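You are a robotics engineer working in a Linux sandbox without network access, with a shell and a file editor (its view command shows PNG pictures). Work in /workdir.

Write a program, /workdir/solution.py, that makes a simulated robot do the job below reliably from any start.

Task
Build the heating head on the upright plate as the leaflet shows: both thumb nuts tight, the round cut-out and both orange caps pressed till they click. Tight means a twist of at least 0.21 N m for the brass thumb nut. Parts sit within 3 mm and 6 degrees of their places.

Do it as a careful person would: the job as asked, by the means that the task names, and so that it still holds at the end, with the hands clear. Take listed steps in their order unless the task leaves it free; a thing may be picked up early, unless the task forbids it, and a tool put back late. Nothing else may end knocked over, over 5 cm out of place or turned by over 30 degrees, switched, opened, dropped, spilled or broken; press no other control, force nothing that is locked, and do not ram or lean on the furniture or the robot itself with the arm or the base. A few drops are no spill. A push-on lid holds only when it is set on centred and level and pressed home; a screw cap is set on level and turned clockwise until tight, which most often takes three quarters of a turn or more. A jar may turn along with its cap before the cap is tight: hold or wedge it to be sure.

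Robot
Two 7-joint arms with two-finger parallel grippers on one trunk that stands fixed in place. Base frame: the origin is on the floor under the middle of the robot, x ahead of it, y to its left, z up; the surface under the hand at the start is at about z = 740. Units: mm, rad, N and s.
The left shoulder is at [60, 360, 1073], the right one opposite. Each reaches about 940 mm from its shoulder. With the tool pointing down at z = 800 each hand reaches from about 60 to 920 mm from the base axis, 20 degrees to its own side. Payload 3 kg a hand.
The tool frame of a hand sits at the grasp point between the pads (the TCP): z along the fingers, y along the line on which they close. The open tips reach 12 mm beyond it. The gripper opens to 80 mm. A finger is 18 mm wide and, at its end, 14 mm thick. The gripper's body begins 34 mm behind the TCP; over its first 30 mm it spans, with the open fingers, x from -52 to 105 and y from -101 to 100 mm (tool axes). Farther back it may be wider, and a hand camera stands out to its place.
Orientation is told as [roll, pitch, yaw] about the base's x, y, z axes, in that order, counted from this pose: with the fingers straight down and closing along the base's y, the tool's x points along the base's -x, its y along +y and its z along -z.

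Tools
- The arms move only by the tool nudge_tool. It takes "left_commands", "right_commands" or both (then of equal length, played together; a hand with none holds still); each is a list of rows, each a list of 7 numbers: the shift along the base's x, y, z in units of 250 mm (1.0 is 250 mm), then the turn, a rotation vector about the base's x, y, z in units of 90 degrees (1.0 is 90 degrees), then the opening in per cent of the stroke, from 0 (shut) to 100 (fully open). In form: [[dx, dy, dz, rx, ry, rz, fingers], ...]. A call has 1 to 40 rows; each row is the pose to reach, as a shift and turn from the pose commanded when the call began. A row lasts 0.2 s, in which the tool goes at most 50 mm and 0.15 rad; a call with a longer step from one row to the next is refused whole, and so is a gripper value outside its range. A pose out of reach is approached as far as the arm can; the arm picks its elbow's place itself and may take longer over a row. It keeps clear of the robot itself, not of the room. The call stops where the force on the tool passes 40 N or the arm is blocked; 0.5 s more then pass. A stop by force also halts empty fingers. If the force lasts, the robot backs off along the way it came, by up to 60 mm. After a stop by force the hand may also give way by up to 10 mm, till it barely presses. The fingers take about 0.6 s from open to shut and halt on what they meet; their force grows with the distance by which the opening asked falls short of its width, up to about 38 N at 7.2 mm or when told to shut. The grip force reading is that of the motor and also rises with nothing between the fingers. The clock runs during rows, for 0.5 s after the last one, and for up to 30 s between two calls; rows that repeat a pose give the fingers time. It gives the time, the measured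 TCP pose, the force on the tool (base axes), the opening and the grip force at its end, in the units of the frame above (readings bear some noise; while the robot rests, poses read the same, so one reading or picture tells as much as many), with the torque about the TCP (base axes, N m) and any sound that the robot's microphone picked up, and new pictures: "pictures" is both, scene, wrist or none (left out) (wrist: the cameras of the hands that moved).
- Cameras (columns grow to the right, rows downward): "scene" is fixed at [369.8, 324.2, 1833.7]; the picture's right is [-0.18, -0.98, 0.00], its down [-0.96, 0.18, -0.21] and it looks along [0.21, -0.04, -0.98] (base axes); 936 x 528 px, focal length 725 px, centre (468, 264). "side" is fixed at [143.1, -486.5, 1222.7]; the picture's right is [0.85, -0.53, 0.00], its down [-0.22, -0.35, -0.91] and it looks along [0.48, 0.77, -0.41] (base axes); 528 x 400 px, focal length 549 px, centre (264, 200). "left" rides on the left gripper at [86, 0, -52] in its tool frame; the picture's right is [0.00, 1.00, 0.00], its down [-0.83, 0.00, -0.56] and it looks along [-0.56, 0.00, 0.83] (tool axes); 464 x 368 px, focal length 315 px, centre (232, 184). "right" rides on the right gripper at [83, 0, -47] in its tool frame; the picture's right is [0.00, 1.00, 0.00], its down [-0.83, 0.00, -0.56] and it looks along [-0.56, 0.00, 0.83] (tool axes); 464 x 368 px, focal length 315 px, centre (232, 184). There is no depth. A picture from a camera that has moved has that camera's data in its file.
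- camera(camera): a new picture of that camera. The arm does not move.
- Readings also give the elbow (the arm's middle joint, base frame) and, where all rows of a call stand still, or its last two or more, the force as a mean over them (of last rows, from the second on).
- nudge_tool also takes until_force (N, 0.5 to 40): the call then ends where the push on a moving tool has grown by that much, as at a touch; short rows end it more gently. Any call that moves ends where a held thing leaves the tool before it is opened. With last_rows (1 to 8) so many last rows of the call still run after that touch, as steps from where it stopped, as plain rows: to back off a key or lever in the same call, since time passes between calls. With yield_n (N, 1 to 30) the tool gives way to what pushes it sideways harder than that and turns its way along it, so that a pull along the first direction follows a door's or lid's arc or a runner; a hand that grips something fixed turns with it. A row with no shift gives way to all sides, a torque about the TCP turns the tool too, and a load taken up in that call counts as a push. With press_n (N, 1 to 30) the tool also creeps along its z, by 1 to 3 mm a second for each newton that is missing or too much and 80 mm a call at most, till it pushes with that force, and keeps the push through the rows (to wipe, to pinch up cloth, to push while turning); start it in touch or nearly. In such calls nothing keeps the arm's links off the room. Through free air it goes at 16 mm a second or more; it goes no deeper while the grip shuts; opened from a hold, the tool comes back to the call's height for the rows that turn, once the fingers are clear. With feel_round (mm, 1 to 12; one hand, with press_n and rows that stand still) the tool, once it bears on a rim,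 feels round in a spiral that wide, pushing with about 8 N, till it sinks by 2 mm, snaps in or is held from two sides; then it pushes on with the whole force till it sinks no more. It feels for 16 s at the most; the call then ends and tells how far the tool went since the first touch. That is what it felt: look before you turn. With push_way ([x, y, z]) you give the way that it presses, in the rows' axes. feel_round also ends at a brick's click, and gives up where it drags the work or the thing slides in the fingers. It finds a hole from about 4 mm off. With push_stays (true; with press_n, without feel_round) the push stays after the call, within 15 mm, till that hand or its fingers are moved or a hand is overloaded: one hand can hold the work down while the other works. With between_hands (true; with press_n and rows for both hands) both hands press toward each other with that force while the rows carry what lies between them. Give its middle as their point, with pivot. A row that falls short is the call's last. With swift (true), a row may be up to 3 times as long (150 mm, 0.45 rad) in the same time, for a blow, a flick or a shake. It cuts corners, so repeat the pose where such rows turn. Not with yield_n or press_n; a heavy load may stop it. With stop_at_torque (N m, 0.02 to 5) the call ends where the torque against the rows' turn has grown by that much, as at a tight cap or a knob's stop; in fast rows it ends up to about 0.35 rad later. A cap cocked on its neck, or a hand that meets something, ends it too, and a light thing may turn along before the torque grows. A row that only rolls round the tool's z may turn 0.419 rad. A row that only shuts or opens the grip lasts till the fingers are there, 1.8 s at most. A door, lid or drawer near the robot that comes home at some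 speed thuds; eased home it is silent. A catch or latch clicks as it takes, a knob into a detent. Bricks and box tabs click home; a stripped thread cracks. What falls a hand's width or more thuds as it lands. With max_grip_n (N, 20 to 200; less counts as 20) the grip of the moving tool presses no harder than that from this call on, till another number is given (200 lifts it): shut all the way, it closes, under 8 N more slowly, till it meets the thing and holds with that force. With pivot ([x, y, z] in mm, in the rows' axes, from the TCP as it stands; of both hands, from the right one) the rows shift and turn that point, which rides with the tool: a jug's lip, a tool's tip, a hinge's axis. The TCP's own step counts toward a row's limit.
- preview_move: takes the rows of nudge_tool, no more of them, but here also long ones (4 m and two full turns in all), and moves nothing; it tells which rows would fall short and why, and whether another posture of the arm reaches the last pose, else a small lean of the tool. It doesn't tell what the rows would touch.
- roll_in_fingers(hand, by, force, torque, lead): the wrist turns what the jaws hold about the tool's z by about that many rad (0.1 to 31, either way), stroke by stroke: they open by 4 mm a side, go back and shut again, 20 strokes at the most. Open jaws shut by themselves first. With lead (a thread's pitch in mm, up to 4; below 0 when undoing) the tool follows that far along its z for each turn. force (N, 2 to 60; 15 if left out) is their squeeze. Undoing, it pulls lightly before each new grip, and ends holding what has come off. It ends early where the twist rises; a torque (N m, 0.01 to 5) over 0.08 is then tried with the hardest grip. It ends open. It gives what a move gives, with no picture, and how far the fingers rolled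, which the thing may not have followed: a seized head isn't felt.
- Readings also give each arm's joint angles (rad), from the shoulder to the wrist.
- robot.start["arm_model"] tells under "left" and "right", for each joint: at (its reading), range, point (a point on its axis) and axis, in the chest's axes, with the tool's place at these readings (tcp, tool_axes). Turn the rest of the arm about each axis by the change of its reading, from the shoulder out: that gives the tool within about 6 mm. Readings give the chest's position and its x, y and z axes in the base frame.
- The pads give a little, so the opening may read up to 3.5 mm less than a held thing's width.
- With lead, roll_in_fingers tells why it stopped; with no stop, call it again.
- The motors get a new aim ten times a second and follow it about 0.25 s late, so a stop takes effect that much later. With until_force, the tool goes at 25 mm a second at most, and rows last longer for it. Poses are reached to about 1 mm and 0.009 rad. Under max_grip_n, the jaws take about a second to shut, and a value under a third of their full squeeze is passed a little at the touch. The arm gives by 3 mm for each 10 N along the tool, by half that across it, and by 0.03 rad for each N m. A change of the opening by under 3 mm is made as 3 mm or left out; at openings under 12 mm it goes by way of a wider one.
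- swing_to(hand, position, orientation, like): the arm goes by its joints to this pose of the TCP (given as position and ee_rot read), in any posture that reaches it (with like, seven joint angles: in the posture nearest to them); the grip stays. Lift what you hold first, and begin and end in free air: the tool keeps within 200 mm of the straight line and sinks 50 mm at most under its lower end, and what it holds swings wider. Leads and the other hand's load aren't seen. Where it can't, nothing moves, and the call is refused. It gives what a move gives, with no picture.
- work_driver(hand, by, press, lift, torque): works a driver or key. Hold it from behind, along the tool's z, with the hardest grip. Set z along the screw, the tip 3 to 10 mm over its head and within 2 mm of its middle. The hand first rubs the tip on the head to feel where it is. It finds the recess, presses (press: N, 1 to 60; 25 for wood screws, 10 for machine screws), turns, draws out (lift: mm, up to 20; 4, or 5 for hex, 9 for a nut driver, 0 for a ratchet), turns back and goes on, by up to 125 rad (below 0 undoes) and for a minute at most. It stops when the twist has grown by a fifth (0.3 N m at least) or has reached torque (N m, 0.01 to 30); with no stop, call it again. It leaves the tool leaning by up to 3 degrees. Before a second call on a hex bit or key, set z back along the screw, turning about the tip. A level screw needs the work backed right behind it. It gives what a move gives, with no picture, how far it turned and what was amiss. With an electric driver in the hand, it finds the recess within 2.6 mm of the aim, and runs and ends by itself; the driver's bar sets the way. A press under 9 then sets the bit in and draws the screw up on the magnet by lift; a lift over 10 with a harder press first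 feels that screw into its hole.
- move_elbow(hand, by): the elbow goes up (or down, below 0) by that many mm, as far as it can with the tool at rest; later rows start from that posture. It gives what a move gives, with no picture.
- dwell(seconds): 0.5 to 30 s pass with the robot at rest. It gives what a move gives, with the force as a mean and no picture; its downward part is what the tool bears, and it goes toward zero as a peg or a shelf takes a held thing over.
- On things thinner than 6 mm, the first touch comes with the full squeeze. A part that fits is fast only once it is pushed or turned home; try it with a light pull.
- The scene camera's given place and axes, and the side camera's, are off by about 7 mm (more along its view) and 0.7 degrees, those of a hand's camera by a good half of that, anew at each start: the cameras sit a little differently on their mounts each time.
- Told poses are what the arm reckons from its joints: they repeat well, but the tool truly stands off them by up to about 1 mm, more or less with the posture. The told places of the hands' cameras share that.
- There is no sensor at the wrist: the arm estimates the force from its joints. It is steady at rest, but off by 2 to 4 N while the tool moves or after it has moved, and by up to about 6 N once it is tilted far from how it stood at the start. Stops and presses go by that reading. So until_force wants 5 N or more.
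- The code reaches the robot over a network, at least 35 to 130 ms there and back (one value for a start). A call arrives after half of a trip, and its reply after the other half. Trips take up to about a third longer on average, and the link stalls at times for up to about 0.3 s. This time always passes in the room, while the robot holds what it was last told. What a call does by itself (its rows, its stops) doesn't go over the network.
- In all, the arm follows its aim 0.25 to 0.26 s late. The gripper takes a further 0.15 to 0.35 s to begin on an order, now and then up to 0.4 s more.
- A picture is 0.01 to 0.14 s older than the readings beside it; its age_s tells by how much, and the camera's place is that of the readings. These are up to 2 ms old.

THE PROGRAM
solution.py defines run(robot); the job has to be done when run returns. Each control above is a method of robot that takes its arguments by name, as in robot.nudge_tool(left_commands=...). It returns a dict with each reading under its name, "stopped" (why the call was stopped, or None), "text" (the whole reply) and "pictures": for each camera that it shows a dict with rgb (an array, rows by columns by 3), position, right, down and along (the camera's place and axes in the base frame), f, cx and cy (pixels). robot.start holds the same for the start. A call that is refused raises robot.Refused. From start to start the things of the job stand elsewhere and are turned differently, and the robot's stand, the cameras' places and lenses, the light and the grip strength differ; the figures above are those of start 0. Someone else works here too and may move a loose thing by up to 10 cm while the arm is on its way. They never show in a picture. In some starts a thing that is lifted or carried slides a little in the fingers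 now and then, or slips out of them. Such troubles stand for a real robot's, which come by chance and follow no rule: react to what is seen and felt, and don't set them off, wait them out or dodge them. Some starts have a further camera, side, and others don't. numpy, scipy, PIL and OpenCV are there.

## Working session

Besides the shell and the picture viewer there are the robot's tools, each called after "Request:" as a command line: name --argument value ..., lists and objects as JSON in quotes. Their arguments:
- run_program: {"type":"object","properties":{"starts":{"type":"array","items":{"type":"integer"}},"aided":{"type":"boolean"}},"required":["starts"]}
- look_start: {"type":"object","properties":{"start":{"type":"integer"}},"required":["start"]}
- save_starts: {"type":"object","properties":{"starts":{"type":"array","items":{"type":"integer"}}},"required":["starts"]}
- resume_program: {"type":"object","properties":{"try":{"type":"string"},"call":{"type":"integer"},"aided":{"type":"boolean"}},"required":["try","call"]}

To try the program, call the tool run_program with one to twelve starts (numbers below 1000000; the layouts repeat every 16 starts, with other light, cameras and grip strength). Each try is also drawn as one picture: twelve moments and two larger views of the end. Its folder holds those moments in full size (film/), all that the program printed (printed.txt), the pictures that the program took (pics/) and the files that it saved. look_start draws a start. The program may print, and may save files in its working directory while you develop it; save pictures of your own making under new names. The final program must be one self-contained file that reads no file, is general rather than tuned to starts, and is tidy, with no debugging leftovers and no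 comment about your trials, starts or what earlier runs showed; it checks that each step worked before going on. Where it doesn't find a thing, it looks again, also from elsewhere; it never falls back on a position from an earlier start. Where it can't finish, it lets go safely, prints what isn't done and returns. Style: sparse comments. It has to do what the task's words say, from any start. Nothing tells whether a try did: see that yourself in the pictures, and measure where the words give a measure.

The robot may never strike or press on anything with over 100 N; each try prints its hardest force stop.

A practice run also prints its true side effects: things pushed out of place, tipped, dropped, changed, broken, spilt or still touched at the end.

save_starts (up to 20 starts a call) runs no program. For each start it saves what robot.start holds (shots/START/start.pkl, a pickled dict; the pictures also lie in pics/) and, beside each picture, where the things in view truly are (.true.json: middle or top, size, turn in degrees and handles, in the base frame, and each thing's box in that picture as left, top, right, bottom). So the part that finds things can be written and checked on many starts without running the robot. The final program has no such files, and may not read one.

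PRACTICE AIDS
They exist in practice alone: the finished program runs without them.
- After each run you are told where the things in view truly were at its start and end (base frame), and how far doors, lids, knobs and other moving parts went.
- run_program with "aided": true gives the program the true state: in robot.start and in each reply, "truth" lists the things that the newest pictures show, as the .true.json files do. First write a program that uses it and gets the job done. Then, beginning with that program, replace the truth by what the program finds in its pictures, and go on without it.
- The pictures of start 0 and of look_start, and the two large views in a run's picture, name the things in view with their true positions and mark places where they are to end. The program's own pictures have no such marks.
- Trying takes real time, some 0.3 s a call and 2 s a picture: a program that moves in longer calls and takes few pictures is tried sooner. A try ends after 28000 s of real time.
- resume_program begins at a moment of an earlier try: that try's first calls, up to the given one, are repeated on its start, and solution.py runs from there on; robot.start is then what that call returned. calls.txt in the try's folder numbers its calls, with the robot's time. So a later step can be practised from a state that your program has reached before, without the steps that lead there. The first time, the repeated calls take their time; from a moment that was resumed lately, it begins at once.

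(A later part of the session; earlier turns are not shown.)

```bash
cd /workdir/dev; (timeout 500 python3 fake.py 22 > /tmp/fake22.log 2>&1 &) ; cat ../src/g_job.py
```

```text
# ---------------------------------------------------------------- the job

@dataclass
class Step:
    """Where a part goes, in the plate's frame. It meets its guide at the height `entry`,
    and may be let go at most `fall` above its seat; below 0, the fingers need that much room to press it in."""
    name: str
    seat: tuple
    entry: float
    guide: str
    fall: float


def pair(name, y, z, *rest):
    return [Step(name, (0, side * y, z), *rest) for side in (1, -1)]


STEPS = [
    Step("element", (0, 0, -61), 0, "plate", 10),
    Step("link", (0, WELL, -22), 0, "plate", 16), Step("sensor", (0, -WELL, -30), 0, "plate", 20),
    *pair("bead", PIN, 3, 59, "element", 35), *pair("spacer", STUD, 0, 48, "plate", 25),
    Step("shield", (0, 0, 8), 49, "plate", 12), Step("pad", (0, 0, 20), 59, "plate", 10),
    Step("flange", (0, 0, 30), 59, "plate", 10),
    Step("tag", (0, STUD, 40), 48, "plate", 4), Step("washer", (0, -STUD, 40), 48, "plate", 4),
    *pair("nut", STUD, 42, 48, "plate", 5), Step("cutout", (0, 0, 36), 40, "flange", -1.5),
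    *pair("bush", PIN, 32, 59, "element", 16), *pair("cap", PIN, 52, 59, "element", -1),
]
RACK_STEPS = {name: Step(name, seat, 34, "rack", 12)
              for name, seat in (("element", (30, 0, 4)), ("link", (-28, 22, 14)), ("sensor", (-28, 62, 6)))}
STROKE, THREAD_PITCH, TWISTS, HARDEST_PRESS = 1.6, 1.0, (0.3, 0.23), 28.0


class Job(Bench):
    """Takes the parts and puts them in their places."""
    spare_moves = 10

    def shut_in(self, part):
        """Whether the finished head would make it much harder to take this part."""
        head = Thing("head", self.plate_rest, shape=prism(rectangle(34, 80), 0, 68, "plate"))
        later = plan_grasp(part, Terrain([*self.fixtures, head], self.clutter), self.kinematics)
        return not later or bool(plan_grasp(part, self.terrain(part), self.kinematics, later.cost - 4))

    def next_part(self, step):
        """The step's part and views of it; but first any part that has to be moved to an open place."""
        stuck = [part for part in self.loose if part.name == step.name and len(part.shunned) > 1]

        def must_move(part):
            return step.name == "shield" and self.shut_in(part) or any(
                0 < norm(own.centre - part.centre) < own.shape.radius + part.shape.radius + 30 for own in stuck)

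        for guess in list(self.loose):
            if self.spare_moves and guess in self.loose and guess.score > SURE and must_move(guess):
                self.spare_moves -= 1
                found = self.inspect(guess, guess.name)
                if found and must_move(found[0]):
                    return found
        return self.locate(step.name)

    def pick(self, part, views):
        arm, name = self.arm, part.name
        for _ in range(3):
            grasp = plan_grasp(part, self.terrain(part), self.kinematics)
            if not grasp:
                return self.drag(part)
            arm.opening, planned = grasp.opening, part.pose
            part.shunned.append(grasp.tool)
            self.travel(self.cleared(raised(grasp.tool, 30), self.terrain()), grasp.tool)
            part.shunned.pop()
            views.append(self.look())
            if not self.still_there(part, views[-1:]):
                self.review(views[-1:], part)
                raise Setback(f"the {name} is no longer where it was")
            views = views[-1:] if norm(part.centre - Thing(name, planned).centre) > 1 else views
            fit([part], windows_on([part], views, self.things), RESTING, (2, 1.5, 1.2))
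            moved = part.centre - Thing(name, planned).centre
            if norm(moved) < 2.5:
                return self.seize(part, pose(moved) @ grasp.tool, grasp)
        raise Setback(f"the {name} could not be measured")

    def seize(self, part, tool, grasp):
        arm = self.arm
        part.shunned.append(tool)
        self.move(raised(tool, 22))
        if self.lower(tool) > 2.5:
            raise Setback(f"the fingers met something on their way to the {part.name}")
        arm.grip(0)
        if arm.width < 1:
            arm.grip(grasp.opening)
            raise Setback(f"the fingers missed the {part.name}")
        self.loose.remove(part)
        self.held, part.held, part.hold, part.gripped = part, True, grasp.hold, arm.width
        part.firm = grasp.firm and -4.5 < arm.width - part.hold.width < 1.5
        part.pose = inverse(arm.pose) @ part.pose
        if part.firm:
            part.pose = squared_up(part.hold, part.pose)
        if part.name in EITHER_WAY_UP and part.pose[2, 2] > 0:
            part.move(np.r_[0, 0, 0, np.pi * part.pose[:3, 1]])
        self.move(raised(arm.aim, 6), self.cleared(raised(arm.aim, 30), self.terrain()), step=8, rest=1)
        self.leeway = LEEWAY
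        self.sight_held(self.look(), 0.0)

    def drag(self, part):
        """Slides a part out from where the hand has no room, under the shut fingertips."""
        path = plan_drag(part, self.terrain(part), self.kinematics)
        if path is None:
            part.shunned.append(self.arm.aim)
            self.leeway = max(self.leeway - 4, 6)
            raise Setback(f"there is no room to take the {part.name}")
        self.arm.opening, travel = 0, path[-1] @ inverse(path[0])
        self.travel(raised(path[0], 15), *path)
        self.lower(raised(path[0], -4), 1.5)
        self.move(travel @ self.arm.aim, step=6, press_n=7, push_way=[0, 0, -1])
        part.pose = travel @ part.pose
        self.withdraw()
        self.arm.opening = FULL_OPENING / 2

    def let_go(self, opening):
        part, self.held = self.held, None
        part.pose, part.held = self.arm.pose @ part.pose, False
        self.arm.grip(min(opening, FULL_OPENING))
        self.withdraw()

    def set_down(self, use_rack):
        """Puts the held part where it can be taken afresh; a slender one goes into the rack if it can."""
        part, step = self.held, RACK_STEPS.get(self.held.name)
        place = self.choose_place(step) if use_rack and step and self.named("rack") else None
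        if place is not None:
            self.insert(step, place)
        else:
            release = plan_set_down(part, self.arm.aim, self.terrain(), self.kinematics)
            if not release:
                raise Hopeless(f"there is no room to put the {part.name} down")
            self.travel(raised(release.tool, 15), release.tool)
            self.lower(raised(release.tool, -0.7), 2)
            self.let_go(release.opening)
        part.score, part.shunned = 1.0, []
        self.loose.append(part)

    def guide_frame(self, step):
        """The frame of the step's seat, as its guide tells it."""
        guide = self.named(step.guide)[0]
        return guide.pose @ inverse(guide.place)

    def choose_place(self, step):
        """The seat, turned so that the hand has most room; None if the part must be taken afresh."""
        part, frame = self.held, self.guide_frame(step)
        lean = angle_between(part.pose[:3, 2], -Z)
        if not part.firm or lean > (65 * DEG if part.name in RACK_STEPS else part.hold.lean + 8 * DEG):
            return None
        spins = [0] if part.name == "tag" else [0, 180] if part.name in LARGE else range(0, 360, 6)
        places = np.array([pose(step.seat) @ turn(Z, angle * DEG) for angle in spins])
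        joints = self.kinematics.solve(frame @ places @ inverse(part.pose))[0]
        if part.name == "nut":
            costs = 10 * np.abs(joints[:, 6] - self.kinematics.high[6] + 0.42)
        else:
            costs = 0.1 * np.abs(joints[:, 6] - self.arm.joints[6])
        release = plan_release(part, frame @ places, self.terrain(), self.kinematics, step.fall, costs)
        if not release:
            return None
        return min(places, key=lambda place: gap(frame @ place, release.tool @ part.pose)[1])

    def insert(self, step, place):
        """Brings the held part over its guide by sight, fits it and lets go; tells whether it was felt to be fast."""
        part, guide, views = self.held, self.named(step.guide)[0], []

        def tool_at(height):
            return self.guide_frame(step) @ shift(z=height - step.seat[2]) @ place @ inverse(part.pose)

        hover = tool_at(step.entry + 25)
        aside = unit(hover[:3, 1] * (1, 1, 0)) * (part.gripped / 2 + 32) * (-1 if hover[0, 1] > 0 else 1)
        self.travel(self.cleared(pose(aside) @ hover, self.terrain()))
        for attempt in range(4):
            views = views[:1] + [self.look()]
            self.sight_held(views[-1])
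            self.sight_head(views, guide)
            distance, angle = gap(self.arm.aim, tool_at(step.entry + 8))
            if attempt and distance < 3 and angle < 4 * DEG:
                break
            self.travel(tool_at(step.entry + 8))
        release = plan_release(part, [self.guide_frame(step) @ place], self.terrain(), self.kinematics, step.fall + 1)
        if not release or part.score < 0.25:
            part.firm = False
            raise Setback(f"the {part.name} has shifted in the fingers")
        self.move(tool_at(step.entry + 6))
        fit_in = {"nut": self.screw, "cutout": self.click, "cap": self.click}.get(part.name, self.slide_in)
        fast = fit_in(tool_at(step.entry - 1) if part.name == "nut" else release.tool)
        self.let_go(release.opening)
        part.place, part.pose = place, self.guide_frame(step) @ place
        return fast

    def feel_for_hole(self, force, radius):
        self.move(self.arm.aim, rest=3, press_n=force, feel_round=radius, push_way=[0, 0, -1])

    def slide_in(self, tool):
        if self.lower(tool) > 2.5:
            self.feel_for_hole(6, 4)
            if self.lower(raised(self.arm.aim, tool[2, 3] - self.arm.aim[2, 3])) > 3:
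                raise Setback(f"the {self.held.name} did not go in")
        return False

    def click(self, tool):
        """Presses the held part down a millimetre at a time, till it is heard to snap in."""
        arm = self.arm
        arm.sounds, idle = "", arm.force[2]
        self.lower(tool, 1.5)
        while "snap" not in arm.sounds and arm.force[2] - idle < HARDEST_PRESS and arm.position[2] > tool[2, 3] - 3:
            self.move(raised(arm.aim, -1))
        if "snap" not in arm.sounds:
            self.move(raised(arm.pose, 1))
            self.feel_for_hole(22, 3)
        if "snap" not in arm.sounds:
            raise Setback(f"the {self.held.name} did not click")
        self.move(raised(arm.aim, -1))
        self.move(arm.pose)
        return True

    def screw(self, tool):
        """Starts the held nut on its stud and rolls it till it is tight; the open fingers never pass the pins."""
        arm, nut, plate = self.arm, self.held, self.head[0].pose
        if not 0.3 < self.lower(raised(tool, -3), 1.5) < 6.5:
            raise Setback("the nut missed its stud")
        axis, yaw = (arm.aim @ nut.pose)[:3, 3] * (1, 1, 0), heading(arm.aim[:3, 1]) - np.pi / 2
        run_in = (yaw - heading(plate[:3, 0]) - np.pi / 2 - STROKE / 2 - 0.2) % np.pi + 0.2
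        sweep = np.array([tool_pose(axis + Z * (plate[2, 3] + 50.5 + TIP), yaw - run_in - angle)
                          for angle in np.linspace(0, STROKE, 9)])
        start, stalls = raised(sweep[0], self.terrain().hand_lift(sweep, 28, 7, 1, 3).max().clip(0, 2.5)), 0
        self.move(*[pose(axis - 0.4 * angle * Z) @ turn(Z, -angle) @ pose(-axis) @ arm.aim
                    for angle in np.arange(0, run_in + STROKE, 0.125)])
        for stroke in range(36):
            if arm.width < nut.gripped + 8:
                arm.grip(nut.gripped + 14)
                arm.move(raised(arm.aim, 5), rest=1)
                arm.aim = arm.pose
            if arm.move(raised(start, 2), start):
                arm.move(raised(arm.pose, 12), raised(start, 12), start, step=6)
            arm.grip(0)
            self.check_grip()
            stalls = stalls + 1 if arm.roll(STROKE, THREAD_PITCH, np.interp(stroke, (24, 32), TWISTS)) else 0
            if stalls == 2:
                return True
        return False

    def verify(self, part):
        """Makes sure by sight that a part that was let go sits in its seat."""
        views = []
        for attempt in range(3):
            views += self.look_at(part.centre, NEAR + 1.2 * part.shape.radius, 2, views) if attempt else [self.look()]
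            self.head.append(part)
            self.sight_head(views, self.head[0])
            self.head.remove(part)
            seat, windows = part.pose, windows_on([part], views[-2:], self.things)
            fit([part], windows, (0.7, 0.7, 3, 0.03, 0.03, 0.05), (4, 3, 2, 1.5, 1.2))
            part.score, area = agreement(part, windows)
            if part.score > 0.45 - 0.05 * attempt and area > 30 and gap(part.pose, seat)[0] < 3:
                return
        self.last_places[part.name] = part.centre
        self.review(views)
        raise Setback(f"the {part.name} is not in its seat")

    def do(self, step):
        """Tries a step till its part is seen, felt or heard to sit; one that will not go in is taken afresh."""
        failures, reason = 0, f"no way was found to hold the {step.name} for its place"
        for _ in range(30):
            try:
                part = self.held
                if not part:
                    failures = 0
                    self.pick(*self.next_part(step))
                    continue
                place = self.choose_place(step) if part.name == step.name and failures < 2 else None
                if place is None:
                    self.set_down(use_rack=failures < 4)
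                    continue
                if not self.insert(step, place):
                    self.verify(part)
                part.score = 1.0
                return self.head.append(part)
            except Setback as setback:
                failures, reason = failures + 1, setback
                with suppress(Setback):
                    self.withdraw()
        raise Hopeless(reason)

    def prepare(self):
        """Parks the other arm and surveys the table, from another height if a fixture does not show."""
        other = Arm(self.robot, "right")
        if other.move(PARKED) and not other.swing(PARKED, other.joints):
            raise Hopeless("the right arm could not be parked")
        self.arm.opening = FULL_OPENING / 2
        for distance, needed in ((380, FIXTURES), (310, FIXTURES), (430, ("stand",))):
            with suppress(Setback):
                return self.survey(distance, needed)
        raise Hopeless("the upright plate was not found")

    def retire(self):
        """Puts down whatever is still held and takes the hand away."""
        with suppress(Setback, Hopeless):
            if self.held:
                self.set_down(use_rack=False)
        with suppress(Setback):
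            if self.held:
                self.lower(raised(self.arm.aim, TABLE - self.arm.aim[2, 3]))
                self.let_go(self.arm.width + 8)
        with suppress(Setback):
            self.travel(HOME)


def run(robot):
    job, remaining = Job(robot), list(STEPS)
    try:
        job.prepare()
        while remaining:
            job.do(remaining[0])
            del remaining[0]
    except (Hopeless, robot.Refused) as reason:
        print(f"Stopped: {reason}. Not fitted: {', '.join(step.name for step in remaining)}.")
    with suppress(robot.Refused):
        job.retire()
```

```bash
cd /workdir/dev; cat ../src/e_scene.py; cat tagtest.py; cat mk
```

```text
# ---------------------------------------------------------------- finding things

FIXTURES, LARGE = ("leaflet", "stand", "rack", "board"), ("shield", "pad", "flange", "element")
LENGTHY, SCORE = (*LARGE, "link", "sensor"), attrgetter("score")
SHOWS_AS = {"stand": "plate", "rack": "wood", "board": "wood", "element": "tube"}
STANDING, LYING, FREE = (15, 15, 0.3, 0.01, 0.01, 1), (15, 15, 0.6, 0.06, 0.06, 1), (15, 15, 6, 0.6, 0.6, 1)


def postures(name):
    """The ways a thing may rest: its turn, how deep it sits in a hole, and the spread of that pose."""
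    def round_about(tilt, count, sink=0.0, spread=STANDING, span=2 * np.pi):
        return [(turn(Z, span * i / count) @ tilt, sink, spread) for i in range(count)]

    level, side, over = np.eye(4), turn(Y, 90 * DEG), turn(X, np.pi)
    if name == "leaflet":
        return round_about(turn(Z, -np.pi / 3), 5, span=2.6)
    if name in FIXTURES:
        return round_about(level, 12)
    if name in ("shield", "pad", "flange"):
        return round_about(level, 6, span=np.pi) + round_about(over, 6 * (name != "pad"), span=np.pi)
    if name == "element":
        return round_about(level, 6, 30, LYING, np.pi) + round_about(side, 12, spread=LYING)
    if name == "tag":
        tilts = over, turn(Y, 0.7), turn(Y, -0.7), *[turn(X, roll) for roll in (-1.8, -0.9, 0.9, 1.8)]
        return round_about(level, 10) + [option for tilt in tilts for option in round_about(tilt, 10, spread=FREE)]
    if name == "washer":
        return (round_about(level, 1) + round_about(turn(Y, 0.8), 6, spread=FREE)
                + round_about(side, 4, spread=FREE, span=np.pi))
    if name in EITHER_WAY_UP:
        return round_about(level, 1) + round_about(side, 4, spread=LYING, span=np.pi)
    sunk = {"bush": 8, "link": 20, "sensor": 28}
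    return (round_about(level, 1) + round_about(over, 1) + round_about(side, 8, spread=LYING)
            + round_about(level, int(name in sunk), sunk.get(name), LYING))


class Search:
    """Looks in some views for what the known things leave unexplained."""

    def __init__(self, views, known):
        self.views, self.known, self.ground = views, list(known), Terrain(known)
        self.windows = [Window(view, (), self.known, detail=1) for view in views]

    def add(self, *things):
        self.known += things
        self.ground = Terrain(self.known)
        for window in self.windows:
            shown = list(filter(window.overlaps, things))
            if shown:
                window.backdrop = -1, *window.draw(shown)[1:]

    def unexplained(self, window, name):
        number = CLASSES.index(SHOWS_AS.get(name, name))
        taken = cv2.dilate(KIN[number][window.backdrop[1] // 3].astype(np.uint8), np.ones((3, 3), np.uint8))
        seen = window.resemblance(number) * (1 - taken)
        return cv2.dilate(seen, np.ones((3, 3))) if name == "element" else seen

    def seeds(self, name, maps):
        """Places on the ground where a patch of that thing shows, the plainest first."""
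        size, found = np.ptp(MESHES[name].corners, axis=0), []
        height = size[2] / 2 if size[0] >= 80 else min(size[2] / 2, 16)
        for window, seen in zip(self.windows, maps):
            count, patches, stats, middles = cv2.connectedComponentsWithStats((seen > 0.45).astype(np.uint8))
            camera, mass = window.view.camera(), ndimage.sum(seen ** 2, patches, range(count))
            for number in np.flatnonzero(stats[1:, cv2.CC_STAT_AREA] > 4) + 1:
                depths = np.arange(40, 700, 2.0)
                ray = apply(camera, np.outer(depths, [*(middles[number] - window.view.centre) / window.view.focal, 1]))
                hits = np.flatnonzero(ray[:, 2] < self.ground.heights(ray) + height)
                if len(hits):
                    share = mass[number] * (depths[hits[0]] / window.view.focal) ** 2 / (size[0] * size[1])
                    found.append((min(share, 1) * mass[number] / stats[number, cv2.CC_STAT_AREA], ray[hits[0]]))
        return [point for worth, point in sorted(found, key=lambda f: -f[0]) if worth > 0.04]

    def support(self, name, maps, poses):
        """How much of a thing at each of these poses falls on what looks like it."""
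        points, classes = MESHES[name].samples
        points = points[KIN[CLASSES.index(SHOWS_AS.get(name, name))][classes]]
        points, total = points @ poses[..., :3, :3].swapaxes(-1, -2) + poses[..., None, :3, 3], 0.0
        for window, seen in zip(self.windows, maps):
            inside, cells, depths = window.place(points)
            total += ((seen[cells] - 0.5) * inside * (window.backdrop[2][cells] * (depths - 3) < 1)).mean(-1)
        return total

    def guesses(self, name, maps, seed, lean=0.0):
        """Rough poses near a seed, one for each likely posture, with their spreads; they may lean by about `lean`."""
        shape, options = MESHES[name], postures(name)
        middle, reach = shape.corners.mean(0), shape.radius
        floor = TABLE if name in FIXTURES else float(self.ground.heights(seed))
        poses = np.array([shift(*seed[:2], floor - sink - apply(tilt, shape.triangles - middle)[..., 2].min())
                          @ tilt @ pose(-middle) for tilt, sink, _ in options])
        spread = (0.4 * reach + 3, 0.4 * reach + 3, 0, lean, lean, 0.3)
        for scale in np.geomspace(1, 0.08, (5 + int(np.sqrt(reach))) * (2 if lean else 1)):
            twists, tries = RANDOM.normal(size=(len(poses), 24, 6)) * spread * scale, poses[:, None].repeat(24, 1)
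            twists[:, 0] = 0
            turned = Rotation.from_rotvec(twists[..., 3:].reshape(-1, 3)).as_matrix().reshape(-1, 24, 3, 3)
            tries[..., :3, :3] = turned @ tries[..., :3, :3]
            tries[..., :3, 3] += twists[..., :3] + (poses[:, None] - tries)[..., :3, :3] @ middle
            if lean:
                tries = raised(tries, self.ground.lift(tries.reshape(-1, 4, 4), shape.samples[0], 0).reshape(-1, 24))
            scores = self.support(name, maps, tries)
            scores, poses = scores.max(1), tries[np.arange(len(poses)), scores.argmax(1)]
        leaders = {(options[i][0][2, 2].round(1), options[i][1]): i for i in np.argsort(scores)}.values()
        order = sorted(np.argsort(-scores), key=lambda i: i not in leaders)[:11 if reach < 30 and not lean else 4]
        return [(Thing(name, poses[i]), FREE if lean else options[i][2])
                for i in order if scores[i] > max(0.05, 0.3 * scores.max())]

    def doubt(self, thing):
        """What speaks against a freely fitted pose, the more so if it sinks into what it should rest on."""
        points = apply(thing.pose, thing.shape.samples[0])
        return 0.04 * float(np.clip(np.quantile(self.ground.heights(points) - points[:, 2], 0.85), 1, 5))

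    def resolve(self, guesses, most=4):
        """Fits the guesses to the views that show most of them, and gives the one that agrees best."""
        first = guesses[0][0]
        windows = windows_on([thing for thing, _ in guesses], self.views, self.known, detail=2)
        windows = sorted(windows, key=lambda window: -agreement(first, [window])[1])[:most]
        coarse = (6, 4, 3) if first.name in FIXTURES else (3,)
        for thing, spread in guesses:
            fit([thing], windows, spread, (*coarse, 2, 1.5, 1.2))
            thing.score = agreement(thing, windows)[0] - self.doubt(thing) * (spread == FREE)
        best = max((thing for thing, _ in guesses), key=SCORE)
        other = Thing(first.name, best.pose)
        if first.name in FIXTURES:
            other.move([0, 0, 0, 0, 0, np.pi * (first.name != "leaflet")])
        else:
            fit([other], windows, FREE, (2, 2, 1.5, 1.2, 1.2))
        other.score = agreement(other, windows)[0] - self.doubt(other) * (first.name not in FIXTURES)
        return max(best, other, key=SCORE)

    def find(self, name, count=1):
        """Up to that many things of one kind, the best first."""
        maps, tried, found = [self.unexplained(window, name) for window in self.windows], [], []
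        for seed in self.seeds(name, maps):
            if len(tried) > 2 * count + 8 or sum(thing.score > 0.7 for thing in distinct(found)) >= count:
                break
            if all(norm((seed - point)[:2]) > 0.8 * MESHES[name].radius + 3 for point in tried):
                tried.append(seed)
                for lean in (0, 0.3) if name in LENGTHY else (0,):
                    guesses = self.guesses(name, maps, seed, lean)
                    if guesses:
                        found.append(self.resolve(guesses))
                        if found[-1].score > 0.5:
                            tried.append(found[-1].centre)
                        if found[-1].score > 0.7:
                            break
        margin = -150 if name == "leaflet" else -80
        return distinct(thing for thing in found if thing.score > 0.33 and within(WORKTOP, thing.centre, margin)
                        and not self.printed(thing))[:count]

    def printed(self, thing):
        """Whether it is only a picture on the leaflet's face."""
        return thing.name in HOLDS and any(known.name == "leaflet" and (np.abs(
            apply(inverse(known.pose), thing.centre)[:2] - (85, 0)) < (70, 210)).all() for known in self.known)

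    def find_parts(self):
        """All parts that show. The large ones come first, since small ones may lie on them."""
        parts = []
        for names in (LARGE, [name for name in HOLDS if name not in LARGE]):
            found = distinct(thing for name in names for thing in self.find(name, 1 + (name not in LARGE)))
            self.add(*found)
            parts += found
        return parts

    def clutter(self, earlier=None):
        """The heights of whatever else stands about: carved out of the views, or out of an earlier map."""
        places = np.moveaxis(np.indices(CELLS // 5), 0, -1) * 5.0 + CORNER + 2
        solid = Terrain([thing for thing in self.known if thing.name in HOLDS]).heights(places, 5) <= TABLE
        heights = np.full(CELLS // 5, TABLE, np.float32)
        maps = [(cv2.dilate(window.likelihood(np.arange(len(CLASSES)) > 1), np.ones((2, 2))),
                 ndimage.maximum_filter(window.backdrop[2], 3)) for window in self.windows]
        for level in TABLE + np.cumsum(np.geomspace(3, 35, 22)):
            solid &= True if earlier is None else earlier > level
            points = np.column_stack([places[solid], np.full(solid.sum(), level)])
            odd, bare = np.zeros((2, len(points)))
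            for window, (seen, drawn) in zip(self.windows, maps):
                inside, cells, depths = window.place(points)
                odd += inside & (drawn[cells] == 0) & (seen[cells] > 0.5)
                bare += inside & (drawn[cells] * depths < 1) & (seen[cells] < 0.3)
            solid[solid] = odd >= np.maximum(3 * bare, 2 if earlier is None else 0)
            heights[solid] = level + 3
        return heights


def red_dot_seen(views, plate):
    """In about how many views the red dot shows where this pose of the plate has it."""
    dot = apply(plate, [RED_DOT])
    facing = [view for view in views if unit(dot[0] - view.camera()[:3, 3]) @ plate[:3, 0] > 0.15]
    return sum(sample(view.kinds[..., MARK], view.project(dot)[0])[0] / 255 for view in facing) + 0.25 * plate[0, 0]


def distinct(things):
    """The best one of each group of things that claim the same room."""
    kept = []
    for thing in sorted(things, key=SCORE, reverse=True):
        if not any(coincide(thing, other) for other in kept):
            kept.append(thing)
    return kept


def coincide(a, b):
    """Whether the middle of one thing lies in the box of the other."""
    return any((np.abs(apply(inverse(one.pose), other.centre) - one.shape.corners.mean(0))
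                < np.ptp(one.shape.corners, axis=0) / 2 + 2).all() for one, other in ((a, b), (b, a)))
from devrun import *
import rv
cases=[('040_start230',[(358,363),(382,385),(388,391),(519,522),(545,553)]),('040_start225',[(376,379),(395,400)]),('040_start227',[(339,342)]),('040_start232',[(351,354)])]
for net in sys.argv[1:]:
    J.WEIGHTS=open(f'weights_{net}.txt').read(); J.weights.cache_clear()
    for run,pairs in cases:
        L=harness.load(run,False); st=L[0][1]; Kin=Kinematics(st['arm_model']['left'],pose(st['chest position'],np.transpose(st['chest axes'])))
        for ns in pairs:
            V=[rv.view_of(L,n) for n in ns]; K=[t for t in V[-1][1] if t.name not in HOLDS or t.name not in('tag','sensor') and t.score>.6]; V=[v for v,_ in V]
            x=[x for x in V[-1].truth if x['name'].endswith('tag')][0]; S=Search(V,K); t0=time.process_time(); f=S.find('tag',2); o=S.find('sensor',2)+S.find('nut',2)
            f=[t for t in f if norm(t.centre-x['centre'])<15]; g=f and plan_grasp(f[0],Terrain(K),Kin)
            print(net,run,ns,x['tilt'],[d(t)+str(t.centre-x['centre']) for t in f],[d(t) for t in o if norm(t.centre-x['centre'])<25],g and (ypr(g.tool),round(g.cost,1),g.firm,g.hold.width),f'{time.process_time()-t0:.1f}s')
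#!/bin/bash
# mk [args for go] : dev solution.py
printf "import sys; sys.path.insert(0,'/workdir/dev')\nimport devrun\ndef run(robot): devrun.go(robot,%s)\n" "$1" > /workdir/solution.py
```

```bash
cd /workdir/dev; cat ../src/f_bench.py; sed -n 185,413p ../src/d_plan.py
```

```text
# ---------------------------------------------------------------- the bench

UNSEEN, NEAR = 1002.0, 125.0
PARKED, HOME = tool_pose((300, -500, 1120)), tool_pose((450, 360, 1080))
MOUNT_SPREAD, ON_TABLE = (3, 3, 3, 0.015, 0.015, 0.015), (15, 15, 0.1, 0.001, 0.001, 1)
RESTING, NUDGED, SURE = (1.5, 1.5, 0.7, 0.04, 0.04, 0.05), (5, 5, 0.5, 0.02, 0.02, 0.2), 0.5


class Setback(Exception):
    """A move or a look did not work out; the step is worth another try."""


class Hopeless(Exception):
    """The job cannot go on."""


def worktop_grid(columns, rows):
    """Points spread over the worktop, in the order of a winding path."""
    xs, ys = (np.linspace(low, high, 2 * count + 1)[1::2] for low, high, count in zip(*WORKTOP, (columns, rows)))
    return [np.array([x, y, TABLE]) for i, x in enumerate(xs) for y in ys[::(-1) ** (i + 1)]]


class Bench:
    """The working arm, and what is known of the things on the table."""

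    def __init__(self, robot):
        self.robot, self.arm = robot, Arm(robot, "left")
        chest = pose(robot.start["chest position"], np.transpose(robot.start["chest axes"]))
        self.kinematics = Kinematics(robot.start["arm_model"]["left"], chest)
        self.camera = Camera(self.picture(), self.arm.pose)
        self.fixtures, self.head, self.loose, self.held = [], [], [], None
        self.clutter, self.caution, self.leeway, self.plate_rest, self.last_places = UNSEEN, 0.0, LEEWAY, None, {}

    @property
    def things(self):
        return self.fixtures + self.head + self.loose

    @property
    def lowest(self):
        """The height that clears any loose part, should one stand where it isn't expected."""
        tall_one = [thing.score for thing in [*self.things, *filter(None, [self.held])] if thing.name == "element"]
        return TABLE + (55 if max(tall_one, default=0) > SURE else 135) + self.caution

    def named(self, name):
        return [thing for thing in self.things if thing.name == name]

    def terrain(self, *without):
        return Terrain([thing for thing in self.things if thing not in without], self.clutter, self.leeway)

    # ------------------------------------------------------------ moving

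    def check_grip(self, stopped=None):
        if self.held and ("left the tool" in str(stopped) or self.arm.width < 0.4 * self.held.gripped):
            name, self.held = self.held.name, None
            self.last_places[name] = self.arm.position
            raise Setback(f"the {name} slipped out of the fingers")

    def move(self, *waypoints, **options):
        """Tells why the move ended early, if it did. A part that leaves the hand is a setback."""
        stopped = self.arm.move(*waypoints, **options)
        self.check_grip(stopped)
        return stopped

    def load(self):
        """Points round the held part, in the tool frame."""
        return apply(self.held.pose, surface(*self.held.shape.corners[[0, -1]], 6)) if self.held else np.zeros((1, 3))

    def route(self, goal, terrain):
        arm = self.arm
        return plan_route(arm.aim, arm.joints, goal, terrain, self.lowest, self.kinematics,
                          max(arm.opening, arm.width), self.load())

    def travel(self, goal, *onward):
        """Goes over everything to a pose in free air, with the elbow set for the poses that follow."""
        terrain = self.terrain()
        for attempt in range(2):
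            if attempt:
                self.move(*self.route(HOME, terrain))
                self.arm.swing(self.arm.aim, self.kinematics.solve(self.arm.aim)[0][0])
            route = self.route(goal, terrain)
            landing = [raised(goal, 10)] if route[-1][2, 3] > goal[2, 3] + 20 else []
            stopped = self.move(*route) or self.set_elbow(np.array([goal, *onward]), terrain)
            stopped = stopped or self.move(*landing, goal, rest=1)
            if stopped == "off course" and gap(self.arm.pose, goal)[0] < 6:
                stopped = self.move(goal, rest=1)
            if stopped != "off course":
                break
        if stopped:
            self.caution = min(self.caution + 30, 90)
            self.move(pose(25 * unit(route[0][:3, 3] - self.arm.position) + 10 * Z) @ self.arm.aim, step=8)
            raise Setback("the arm was stopped on its way")

    def cleared(self, tool, terrain):
        """The pose raised till the hand and its load have room."""
        for_hand = terrain.hand_lift(tool[None], self.arm.width, 0, 8, 8)[0]
        return raised(tool, max(for_hand, terrain.lift(tool[None], self.load(), 8)[0] + 8, 0))

    def set_elbow(self, tools, terrain):
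        """Swivels the elbow in small steps, with the tool at rest, till the arm has room at these poses."""
        here, swivels = self.arm.aim, np.array([self.arm.joints[2], *SWIVELS])
        costs = strain(np.tile(tools, (len(swivels), 1, 1)), terrain, self.kinematics, swivels.repeat(len(tools)))
        costs = costs.reshape(len(swivels), -1).max(1) - (swivels == swivels[0])
        now, best = swivels[0], swivels[costs.argmin()]
        for swivel in np.linspace(now, best, 1 + int(np.ceil(abs(best - now) / 0.3)))[1:]:
            joints, room = self.kinematics.solve(here, swivel)
            if room[0] <= 0 or np.abs(joints - self.arm.joints).max() > 0.9 or not self.arm.swing(here, joints[0]):
                return "off course"
        return None

    def lower(self, goal, step=2.5):
        """Goes gently to a pose or to the first touch, and tells how far short it stopped."""
        self.move(goal, step=step, until_force=6)
        return self.arm.position[2] - goal[2, 3]

    def withdraw(self):
        """Rises till the fingers are free to open and shut."""
        lift = self.terrain().hand_lift(self.arm.aim[None], 0, 40, 6, 8)[0]
        self.move(*[raised(self.arm.aim, height) for height in (4, 12, 25, max(lift, 45))], rest=1)

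    # ------------------------------------------------------------ looking

    def picture(self):
        return self.robot.camera(camera="left")["pictures"]["left"]

    def look(self):
        return View(self.picture(), self.arm.pose, self.arm.width, self.camera)

    def go_to_see(self, target, distance, earlier=()):
        terrain = self.terrain()
        tool = plan_view(target, distance, terrain, self.lowest, self.kinematics, self.camera.pose, self.arm.aim,
                         [view.camera()[:3, 3] for view in earlier])
        if tool is not None:
            with suppress(Setback):
                self.travel(tool)
                return True
        return False

    def look_at(self, target, distance, count, earlier=()):
        """Views of a point from different sides."""
        views = []
        for _ in range(count):
            if self.go_to_see(target, distance, [*earlier, *views]):
                views.append(self.look())
        return views

    def survey(self, distance, needed):
        """Finds the fixtures, measures how the camera sits on the hand, and lists the loose parts."""
        self.fixtures, self.head, self.loose, self.clutter = [], [], [], UNSEEN
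        shots = []
        for target in worktop_grid(3, 5):
            self.go_to_see(target, distance)
            shots.append((self.picture(), self.arm.pose, self.arm.width))
        self.camera.balance([picture for picture, _, _ in shots])
        views = [View(*shot, self.camera) for shot in shots]
        self.find_fixtures(views, ("stand",))
        self.clutter = Search(views, self.fixtures).clutter().clip(TABLE + 130)
        close = self.look_at(self.named("stand")[0].pose[:3, 3] + PLATE_HEIGHT * Z, 190, 5)
        views += close
        self.find_fixtures(views, needed)
        stand = self.named("stand")[0]
        self.fixtures.remove(stand)
        self.fixtures.append(Thing("holder", stand.pose))
        either_way = [stand.pose @ shift(z=PLATE_HEIGHT) @ turn(Z, angle) for angle in (0, np.pi)]
        self.head = [Thing("plate", max(either_way, key=partial(red_dot_seen, views)))]
        fit(self.head, windows_on(self.head, close, self.things), (2, 2, 0.5, 0.005, 0.02, 0.02))
        self.plate_rest = self.head[0].pose
        search = Search(views, self.things)
        self.loose = search.find_parts()
        self.clutter = search.clutter()

    def find_fixtures(self, views, needed):
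        search = Search(views, [])
        for name in FIXTURES:
            search.add(*search.find(name))
        self.fixtures = search.known
        if not all(self.named(name) for name in needed):
            raise Setback("a fixture was not found")
        for _ in range(2):
            for thing in self.fixtures:
                thing.pose = shift(*thing.pose[:2, 3], TABLE) @ turn(Z, heading(thing.pose[:3, 0]))
            fit(self.fixtures, windows_on(self.fixtures, views, [], detail=1), ON_TABLE, mount_spread=MOUNT_SPREAD)

    def still_there(self, part, views):
        """False if the views show that a part has gone; one that was only nudged is followed."""
        windows = windows_on([part], views, self.things, detail=2)
        (score, area), usual = agreement(part, windows), min(part.score, 0.7)
        if area < 60 or score > 0.8 * usual:
            return True
        before = part.pose
        fit([part], windows, NUDGED, (4, 3, 2, 1.5))
        if agreement(part, windows)[0] > max(score + 0.1, 0.8 * usual):
            return True
        part.pose = before
        return score > 0.45 * usual

    def review(self, views, doubted=None):
        """Brings the list of loose parts into line with these views."""
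        gone = []
        for part in self.loose:
            if part is doubted or not self.still_there(part, views):
                gone.append(part)
        self.loose = [part for part in self.loose if part not in gone]
        search = Search(views, self.things)
        found = search.find_parts()
        self.loose, self.clutter = self.loose + found, search.clutter(self.clutter)
        for part in gone:
            again = [new for new in found if new.name == part.name and norm(new.centre - part.centre) < 30]
            if again:
                again[0].shunned = part.shunned
            elif part.score > SURE:
                self.last_places[part.name] = part.centre

    def inspect(self, guess, name, least=SURE):
        """Looks closely at what may be a part of that kind; if it is one, gives it with those views."""
        views = self.look_at(guess.centre, NEAR + 1.2 * guess.shape.radius, 2)
        self.review(views, guess)
        for part in self.loose:
            if part.name == name and norm(part.centre - guess.centre) < 30 and part.score > least:
                return part, views
        return None

    def confirm(self, name, refuted, least):
        """Inspects the likely parts of a kind, then doubtful look-alikes, till one is borne out."""
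        def looks(part, radius=12):
            return sum(norm(part.centre - place) < radius for place in refuted)

        for _ in range(6):
            guesses = [part for part in self.loose if part.name == name and looks(part) < 2
                       or alike(part.name, name) and part.score < 0.7 and not looks(part)]
            if not guesses:
                break
            guess = max(guesses, key=lambda part: (part.name == name, part.score - 0.1 * len(part.shunned)))
            found = self.inspect(guess, name, least - 0.1 * bool(looks(guess, 5)))
            if found:
                return found
            refuted.append(guess.centre)
        return None

    def locate(self, name):
        """A loose part and close views of it. One that is missing is looked for, first where it was last."""
        for grid, distance, least in ((worktop_grid(4, 7), 260, SURE), (worktop_grid(5, 10), 190, SURE - 0.05)):
            refuted, views = [], []
            found = self.confirm(name, refuted, least)
            while grid and not found:
                last = self.last_places.get(name, self.head[0].centre)
                grid.sort(key=lambda point: -norm((point - last)[:2]) - norm((point - self.arm.position)[:2]) / 2)
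                views = views[-2:] + self.look_at(grid.pop(), distance, 1, views[-2:])
                self.review(views)
                found = self.confirm(name, refuted, least)
            if found:
                return found
        raise Hopeless(f"the {name} was not found")

    def sight_head(self, views, guide):
        """Measures the plate together with all that is on it, then one piece on its own."""
        others = [*self.things, *filter(None, [self.held])]
        whole = Thing("head", self.plate_rest, shape=join([piece.shape.at(piece.place) for piece in self.head]))
        fit([whole], windows_on([whole], views, [other for other in others if other not in self.head], detail=2),
            (1.5, 1.5, 0.5, 0.004, 0.015, 0.015))
        for piece in self.head:
            piece.pose = whole.pose @ piece.place
        self.plate_rest = blend(self.plate_rest, whole.pose, 0.3)
        fit([guide], windows_on([guide], views, others), (0.7, 0.7, 0.3, 0.01, 0.02, 0.01), (2, 1.5, 1.2))

    def sight_held(self, view, gain=0.05):
        """Follows the held part if it has slid down or swung about the jaws, so that a new pose fits better."""
        part = self.held
        spread = (*(0.4 + 3 * np.abs(view.tool[2, :3]) * (1, 0, 1)), 0.01, 0.06, 0.01)
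        windows = windows_on([part], [view], self.things, margin=16)
        before, part.score = part.pose, agreement(part, windows)[0]
        fit([part], windows, spread, (4, 3, 2, 1.5, 1.2))
        score = agreement(part, windows)[0]
        if score > part.score + gain:
            part.score = score
        else:
            part.pose = before


# ---------------------------------------------------------------- grasps

@dataclass
class Hold:
    """How a part is held, in its own frame. It can be fitted if it leans by less than `lean` in the jaws,
    and rights itself if it is put down leaning by less than `settles`."""
    width: float
    zone: tuple
    tips: float
    across: np.ndarray = None
    centre: tuple = (0, 0)
    slides: tuple = (0, -3, 3, -6, 6)
    lean: float = 11 * DEG
    headroom: float = 1.0
    settles: float = 20 * DEG


LONG = {"across": X, "slides": (0, -10, 10, -22, 22, -35, 35, -46, 46, -56, 56)}
HOLDS = {
    "element": Hold(42, (66, 118), 102, Y, slides=(0,), lean=42 * DEG),
    "link": Hold(13, (22, 36.5), 28, lean=21 * DEG), "sensor": Hold(13, (30, 42), 32, lean=21 * DEG),
    "bead": Hold(15, (0.7, 12.3), 3), "spacer": Hold(16, (0.7, 17.3), 6),
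    "shield": Hold(53, (0, 12), 1.5, **LONG), "pad": Hold(44, (0, 10), 1.5, **LONG),
    "flange": Hold(50, (0, 10), 1.5, **LONG),
    "tag": Hold(15.5, (1, 9), 1.5, Y, (-28.5, 0), (0, -3, 3, 6, 9, 12, 14)),
    "washer": Hold(16, (0, 1.8), -1, slides=(0, -3, 3), headroom=-0.5),
    "nut": Hold(28, (5.7, 14.3), 7, lean=5 * DEG), "cutout": Hold(16, (0.8, 16), 8),
    "bush": Hold(15, (8, 18.3), 9.5), "cap": Hold(13, (0, 14), 3),
}
TAG_END_TO_END = Hold(46, (0, 5), 1.5, -X, (-15, 0), (0,), lean=-np.pi, settles=50 * DEG)
STUBBY = ("bead", "spacer", "nut", "cutout", "bush", "cap")
CLEARANCES = ((5.0, 3, 0.0), (3.5, 2, 1.0), (2.0, 1, 3.0))
TWO_STAGES = 11.0


@dataclass
class Grasp:
    """A firm grasp squares the part up in the jaws; any other only serves to move it."""
    tool: np.ndarray
    opening: float
    cost: float
    firm: bool = True
    hold: Hold = None


def overhang(tools):
    """How far the pads reach below the TCP."""
    return 9 * np.abs(tools[..., 2, 0]) - TIP * tools[..., 2, 2]


def righting_pitch(name, in_hand):
    """The hand's pitch at which a part that is held like this stands upright."""
    axis = in_hand[..., :3, 2]
    if name in EITHER_WAY_UP:
        axis = axis * np.where(axis[..., 2:] > 0, -1, 1)
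    return np.arctan2(axis[..., 0], -axis[..., 2])


def grasp_candidates(thing, hold, firm, jitter):
    """Tool poses round a part, the line that each one grips, and what it costs by its awkwardness alone."""
    axis = thing.pose[:3, 2]
    across = np.cross(Z, axis) if hold.across is None else thing.pose[:3, :3] @ hold.across
    any_skew = not firm and thing.name in STUBBY
    yaws = heading(across) / DEG + (np.arange(0, 360, 10) if any_skew or hold.across is None and abs(axis[2]) > 0.98
                                    else np.add.outer((-90, 90), (0, -8, 8)).ravel())
    rolls = (0, -7, 7, -14, 14) if firm else (0, -12, 12, -22, 22)
    tools, yaw, pitch, roll, slide = tool_grid(yaws, range(-30, 51, 10), rolls, hold.slides, jitter=jitter)
    closing = tools[:, :3, 1]
    skew = np.arcsin(np.abs(closing @ axis).clip(0, 1)) if hold.across is None else np.arccos(
        np.abs(closing @ across).clip(0, 1))
    low, high = hold.zone
    line = apply(thing.pose, [(*hold.centre, z) for z in np.linspace(max(low, high - 18), high, 15)])
    way = np.column_stack([np.cos(yaw), np.sin(yaw), 0 * yaw]) if hold.across is None else np.cross(axis, across)
    sideways = way * slide[:, None]
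    tips = apply(thing.pose, (*hold.centre, hold.tips))[2] if axis[2] > 0.9 else line[:, 2].min() - 5
    tools[:, :3, 3] = line.mean(0) + sideways - (TIP - 2 if thing.name == "washer" else 3) * tools[:, :3, 2]
    tools[:, 2, 3] = tips + overhang(tools)
    lines = line + sideways[:, None] * (hold.across is not None)
    costs = 1.5 * np.abs(pitch) + 3 * np.abs(roll) + np.abs(slide) * (0.06 if hold.across is X else 0.25)
    costs += 14 * skew if firm else TWO_STAGES + 1 + 5 * np.minimum(skew, np.pi / 2 - skew)
    costs += 3 * (np.abs(slide) > 25) + 8 * (not firm and axis[2] < -0.5 and thing.name not in EITHER_WAY_UP)
    keep = skew < (np.inf if any_skew else (16 if firm else 40) * DEG)
    return tools[keep], lines[keep], costs[keep]


def regrasp_costs(thing, hold, tools):
    """What it costs that a part cannot go straight to its place from these grasps."""
    in_hand = inverse(tools) @ thing.pose
    pitch = righting_pitch(thing.name, in_hand)
    rest = pitch.clip(*PITCH_RANGE)
    up = np.column_stack([np.sin(rest), 0 * rest, -np.cos(rest)])
    foot = in_hand[:, :3, :3] @ (*hold.centre, 0) + in_hand[:, :3, 3]
    fall = (foot * up).sum(1) + 9 * np.abs(up[:, 0]) - TIP * up[:, 2] + 1
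    fall, tilt = fall.clip(0) * (thing.name not in EITHER_WAY_UP), np.abs(pitch - rest)
    stays_over = (np.abs(pitch) > 100 * DEG) * (thing.pose[2, 2] < -0.5) * 3 * tilt
    costs = np.where(tilt < hold.settles, 3 + 4.2 * tilt / hold.settles + 0.6 * fall, TWO_STAGES + stays_over)
    return (np.abs(pitch) > hold.lean) * costs


def plan_grasp(thing, terrain, kinematics, limit=np.inf, jitters=(0, 5, 5)):
    """The best way to take a part from a terrain that leaves it out; None if none costs less than the limit.

    While only awkward ways are known, more are tried at angles that are off the grid by so many degrees.
    """
    ways, best = [(HOLDS[thing.name], True), (HOLDS[thing.name], False)], None
    if thing.name == "tag" and thing.pose[2, 2] < 0.85:
        ways.append((TAG_END_TO_END, True))
    for jitter, (hold, firm) in itertools.product(jitters, ways):
        if jitter and limit < (7 if thing.pose[2, 2] > 0.9 else 13):
            break
        length, headroom = min(hold.zone[1] - hold.zone[0], 18), hold.headroom
        tools, lines, costs = grasp_candidates(thing, hold, firm, jitter)
        width = hold.width if firm else np.hypot(hold.width, np.ptp(thing.shape.corners[:, 2]) * (thing.name in STUBBY))
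        for tool in thing.shunned:
            costs += 3 * (np.abs(tools[:, :3, 1] @ tool[:3, 1]) > 0.93) + (tools[:, :3, 0] @ tool[:3, 0] > 0.98)
        batches = np.array_split(np.argsort(costs), 1 + len(costs) // 300)
        for batch, (slack, margin, penalty) in itertools.product(batches, CLEARANCES):
            if not len(batch) or costs[batch[0]] + penalty >= limit:
                continue
            sparse = np.vstack([finger_points(width, slack)[::5], BODY[::11]])
            lifts = terrain.lift(tools[batch], sparse, margin) + headroom
            near = batch[lifts < (16 if thing.pose[2, 2] < 0.9 else hold.zone[1] - hold.tips)]
            if not len(near):
                continue
            poses = raised(tools[near], terrain.hand_lift(tools[near], width, slack, margin, headroom).clip(0))
            local = (lines[near] - poses[:, None, :3, 3]) @ poses[:, :3, :3]
            depth = (TIP + 1 - headroom - hold.width / 2 * np.abs(poses[:, 2:3, 1])
                     + 2 * np.abs(poses[:, :2, 1] @ thing.pose[:2, 2:3]))
            share = ((np.abs(local[..., 0]) < 8) & (local[..., 2] > -6) & (local[..., 2] < depth)).mean(1)
            total = costs[near] + penalty + firm * regrasp_costs(thing, hold, poses)
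            total += 5 * (1 - share * length / min(0.85 * length, 9)).clip(0)
            total[share * length < min(0.7 * length, 3.5)] = np.inf
            limit, index = first_fit(poses, total, terrain, kinematics, limit)
            if index is not None:
                best = Grasp(poses[index], min(width + 2 * slack, FULL_OPENING), limit, firm, hold)
    return best


def squared_up(hold, in_hand):
    """Where the shutting jaws bring a part that stood like this between them."""
    middle = apply(in_hand, (*hold.centre, np.mean(hold.zone)))
    way = in_hand[:3, :3] @ (Z if hold.across is None else hold.across)
    aligned = unit(way * (1, 0, 1)) if hold.across is None else Y * np.sign(way[1])
    swing = spin(unit(np.cross(way, aligned)) * angle_between(way, aligned))
    return pose(middle * (1, 0, 1), swing) @ pose(-middle) @ in_hand


def plan_release(part, goals, terrain, kinematics, most, costs=0.0):
    """The best tool pose that brings a held part to one of these poses, or at most `most` above it."""
    tools, width, best, limit = np.asarray(goals) @ inverse(part.pose), part.gripped, None, np.inf
    for slack, margin, penalty in ((5.0, 4, 0.0), (4.0, 2, 0.5), (2.5, 1, 1.5)):
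        lifts = terrain.hand_lift(tools, width, slack, margin, 0.3)
        total, lifts = np.where(lifts <= most, costs + penalty + 0.15 * lifts.clip(0), np.inf), lifts.clip(0)
        limit, index = first_fit(raised(tools, lifts), total, terrain, kinematics, limit)
        if index is not None:
            best = Grasp(raised(tools[index], lifts[index]), width + 2 * slack, limit)
    return best


def open_spots(terrain, near, radius, shoulder):
    """Bare places on the table that the hand gets at from all sides, and what each costs."""
    heights = terrain.maps[0][::5, ::5]
    places = np.moveaxis(np.indices(heights.shape), 0, -1) * 5.0 + CORNER
    room = [5 * ndimage.distance_transform_edt(heights < TABLE + above) for above in (2, 25, 60)]
    costs = (0.15 * (radius + 35 - room[0]).clip(0) + 0.03 * (100 - room[1]).clip(0) + 0.03 * (160 - room[2]).clip(0)
             + 0.02 * (np.abs(np.linalg.norm(places - shoulder[:2], axis=-1) - 470) - 70).clip(0)
             + 0.003 * np.linalg.norm(places - near[:2], axis=-1))
    costs[(room[0] < radius + 8) | ~terrain.on_table(places, 90)] = np.inf
    for _ in range(4):
        best = np.unravel_index(costs.argmin(), costs.shape)
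        yield places[best], costs[best]
        costs[np.linalg.norm(places - places[best], axis=-1) < 50] = np.inf


def plan_set_down(part, tool, terrain, kinematics):
    """How to put a held part on a bare place: upright if the hand can tilt that far, else turned by a quarter."""
    pitch, upright = np.arcsin(tool[2, 0]), righting_pitch(part.name, part.pose)
    nearest = np.clip(upright, *np.multiply(PITCH_RANGE, 1.8 if part.hold.across is X else 1))
    if part.firm and (abs(upright - nearest) < part.hold.settles or abs(wrap(upright - pitch)) > 120 * DEG):
        pitch = nearest
    else:
        tool = pose(tool[:3, 3]) @ turn(Z, np.pi / 2) @ pose(rotation=tool[:3, :3])
    goals, costs = [], []
    for spot, cost in open_spots(terrain, tool[:3, 3], part.shape.radius, kinematics.points[0]):
        for yaw in np.arange(0, 360, 15) * DEG:
            goal = Thing(part.name, tool_pose((0, 0, 0), yaw, pitch) @ part.pose)
            goals.append(shift(*spot - goal.centre[:2], TABLE - goal.mesh.triangles[..., 2].min()) @ goal.pose)
            costs.append(cost + 0.3 * gap(tool, tool_pose(tool[:3, 3], yaw, pitch))[1])
    return plan_release(part, goals, terrain, kinematics, 25, np.array(costs))


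def free_slides(part, terrain):
    """Shifts by which a part can slide without meeting anything, the shortest first."""
    points = part.mesh.triangles.reshape(-1, 3)
    for distance, angle in itertools.product((25, 60, 100, 150, 200), np.arange(0, 360, 15) * DEG):
        path = np.outer(np.linspace(0, distance, 2 + distance // 6), (np.cos(angle), np.sin(angle), 0))
        if (terrain.heights(points[::3] + path[1:, None], 4 * (distance > 25)).max() < points[:, 2].min() + 2
                and terrain.on_table(part.centre + path[-1], 30)):
            yield path[-1]


def plan_drag(part, terrain, kinematics):
    """Tool poses along which the shut fingers can slide a part to where it can be grasped, or None."""
    offsets = (0, -55, 55) if HOLDS[part.name].across is X else (0,)
    tools, _, pitch, roll, offset = tool_grid(np.arange(0, 360, 15), np.arange(-28, 50, 7), (0, -10, 10), offsets)
    spots = part.centre + np.outer(offset, part.pose[:3, 1])
    tools[:, :3, 3] = spots - TIP * tools[:, :3, 2]
    tools[:, 2, 3] = Terrain([part]).heights(spots, 8) + overhang(tools)
    costs = np.where(terrain.hand_lift(tools, 0, 0, 2, 0) > 0, np.inf, 3 * np.abs(pitch) + 5 * np.abs(roll))
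    chosen = np.argsort(costs)[:300].repeat(len(SWIVELS))
    swivels = np.resize(SWIVELS, len(chosen))
    totals = costs[chosen] + strain(tools[chosen], terrain, kinematics, swivels)
    chosen, swivels = (array[np.argsort(totals)[:50]] for array in (chosen, swivels))
    best, limit = None, 30 if np.isfinite(totals).any() else 0
    for slide in free_slides(part, terrain):
        moved = Thing(part.name, pose(slide) @ part.pose)
        grasp = plan_grasp(moved, terrain, kinematics, min(limit - totals.min() - 0.01 * norm(slide), 16), (0,))
        if not grasp:
            continue
        paths = np.array([pose(step) @ tools[chosen] for step in np.linspace(0, slide, 2 + int(norm(slide) / 25))])
        worst = np.max([np.where(terrain.hand_lift(poses, 0, 0, 2, 0) > 0, np.inf,
                                 strain(poses, terrain, kinematics, swivels)) for poses in paths], 0)
        pushing = 0.02 * (2 * np.abs(offset) - offset * (unit(slide) @ part.pose[:3, 1]))
        total = (costs + pushing)[chosen] + worst + 0.01 * norm(slide) + grasp.cost
        if total.min() < limit:
            best, limit = paths[:, total.argmin()], total.min() - 1
    return best
```

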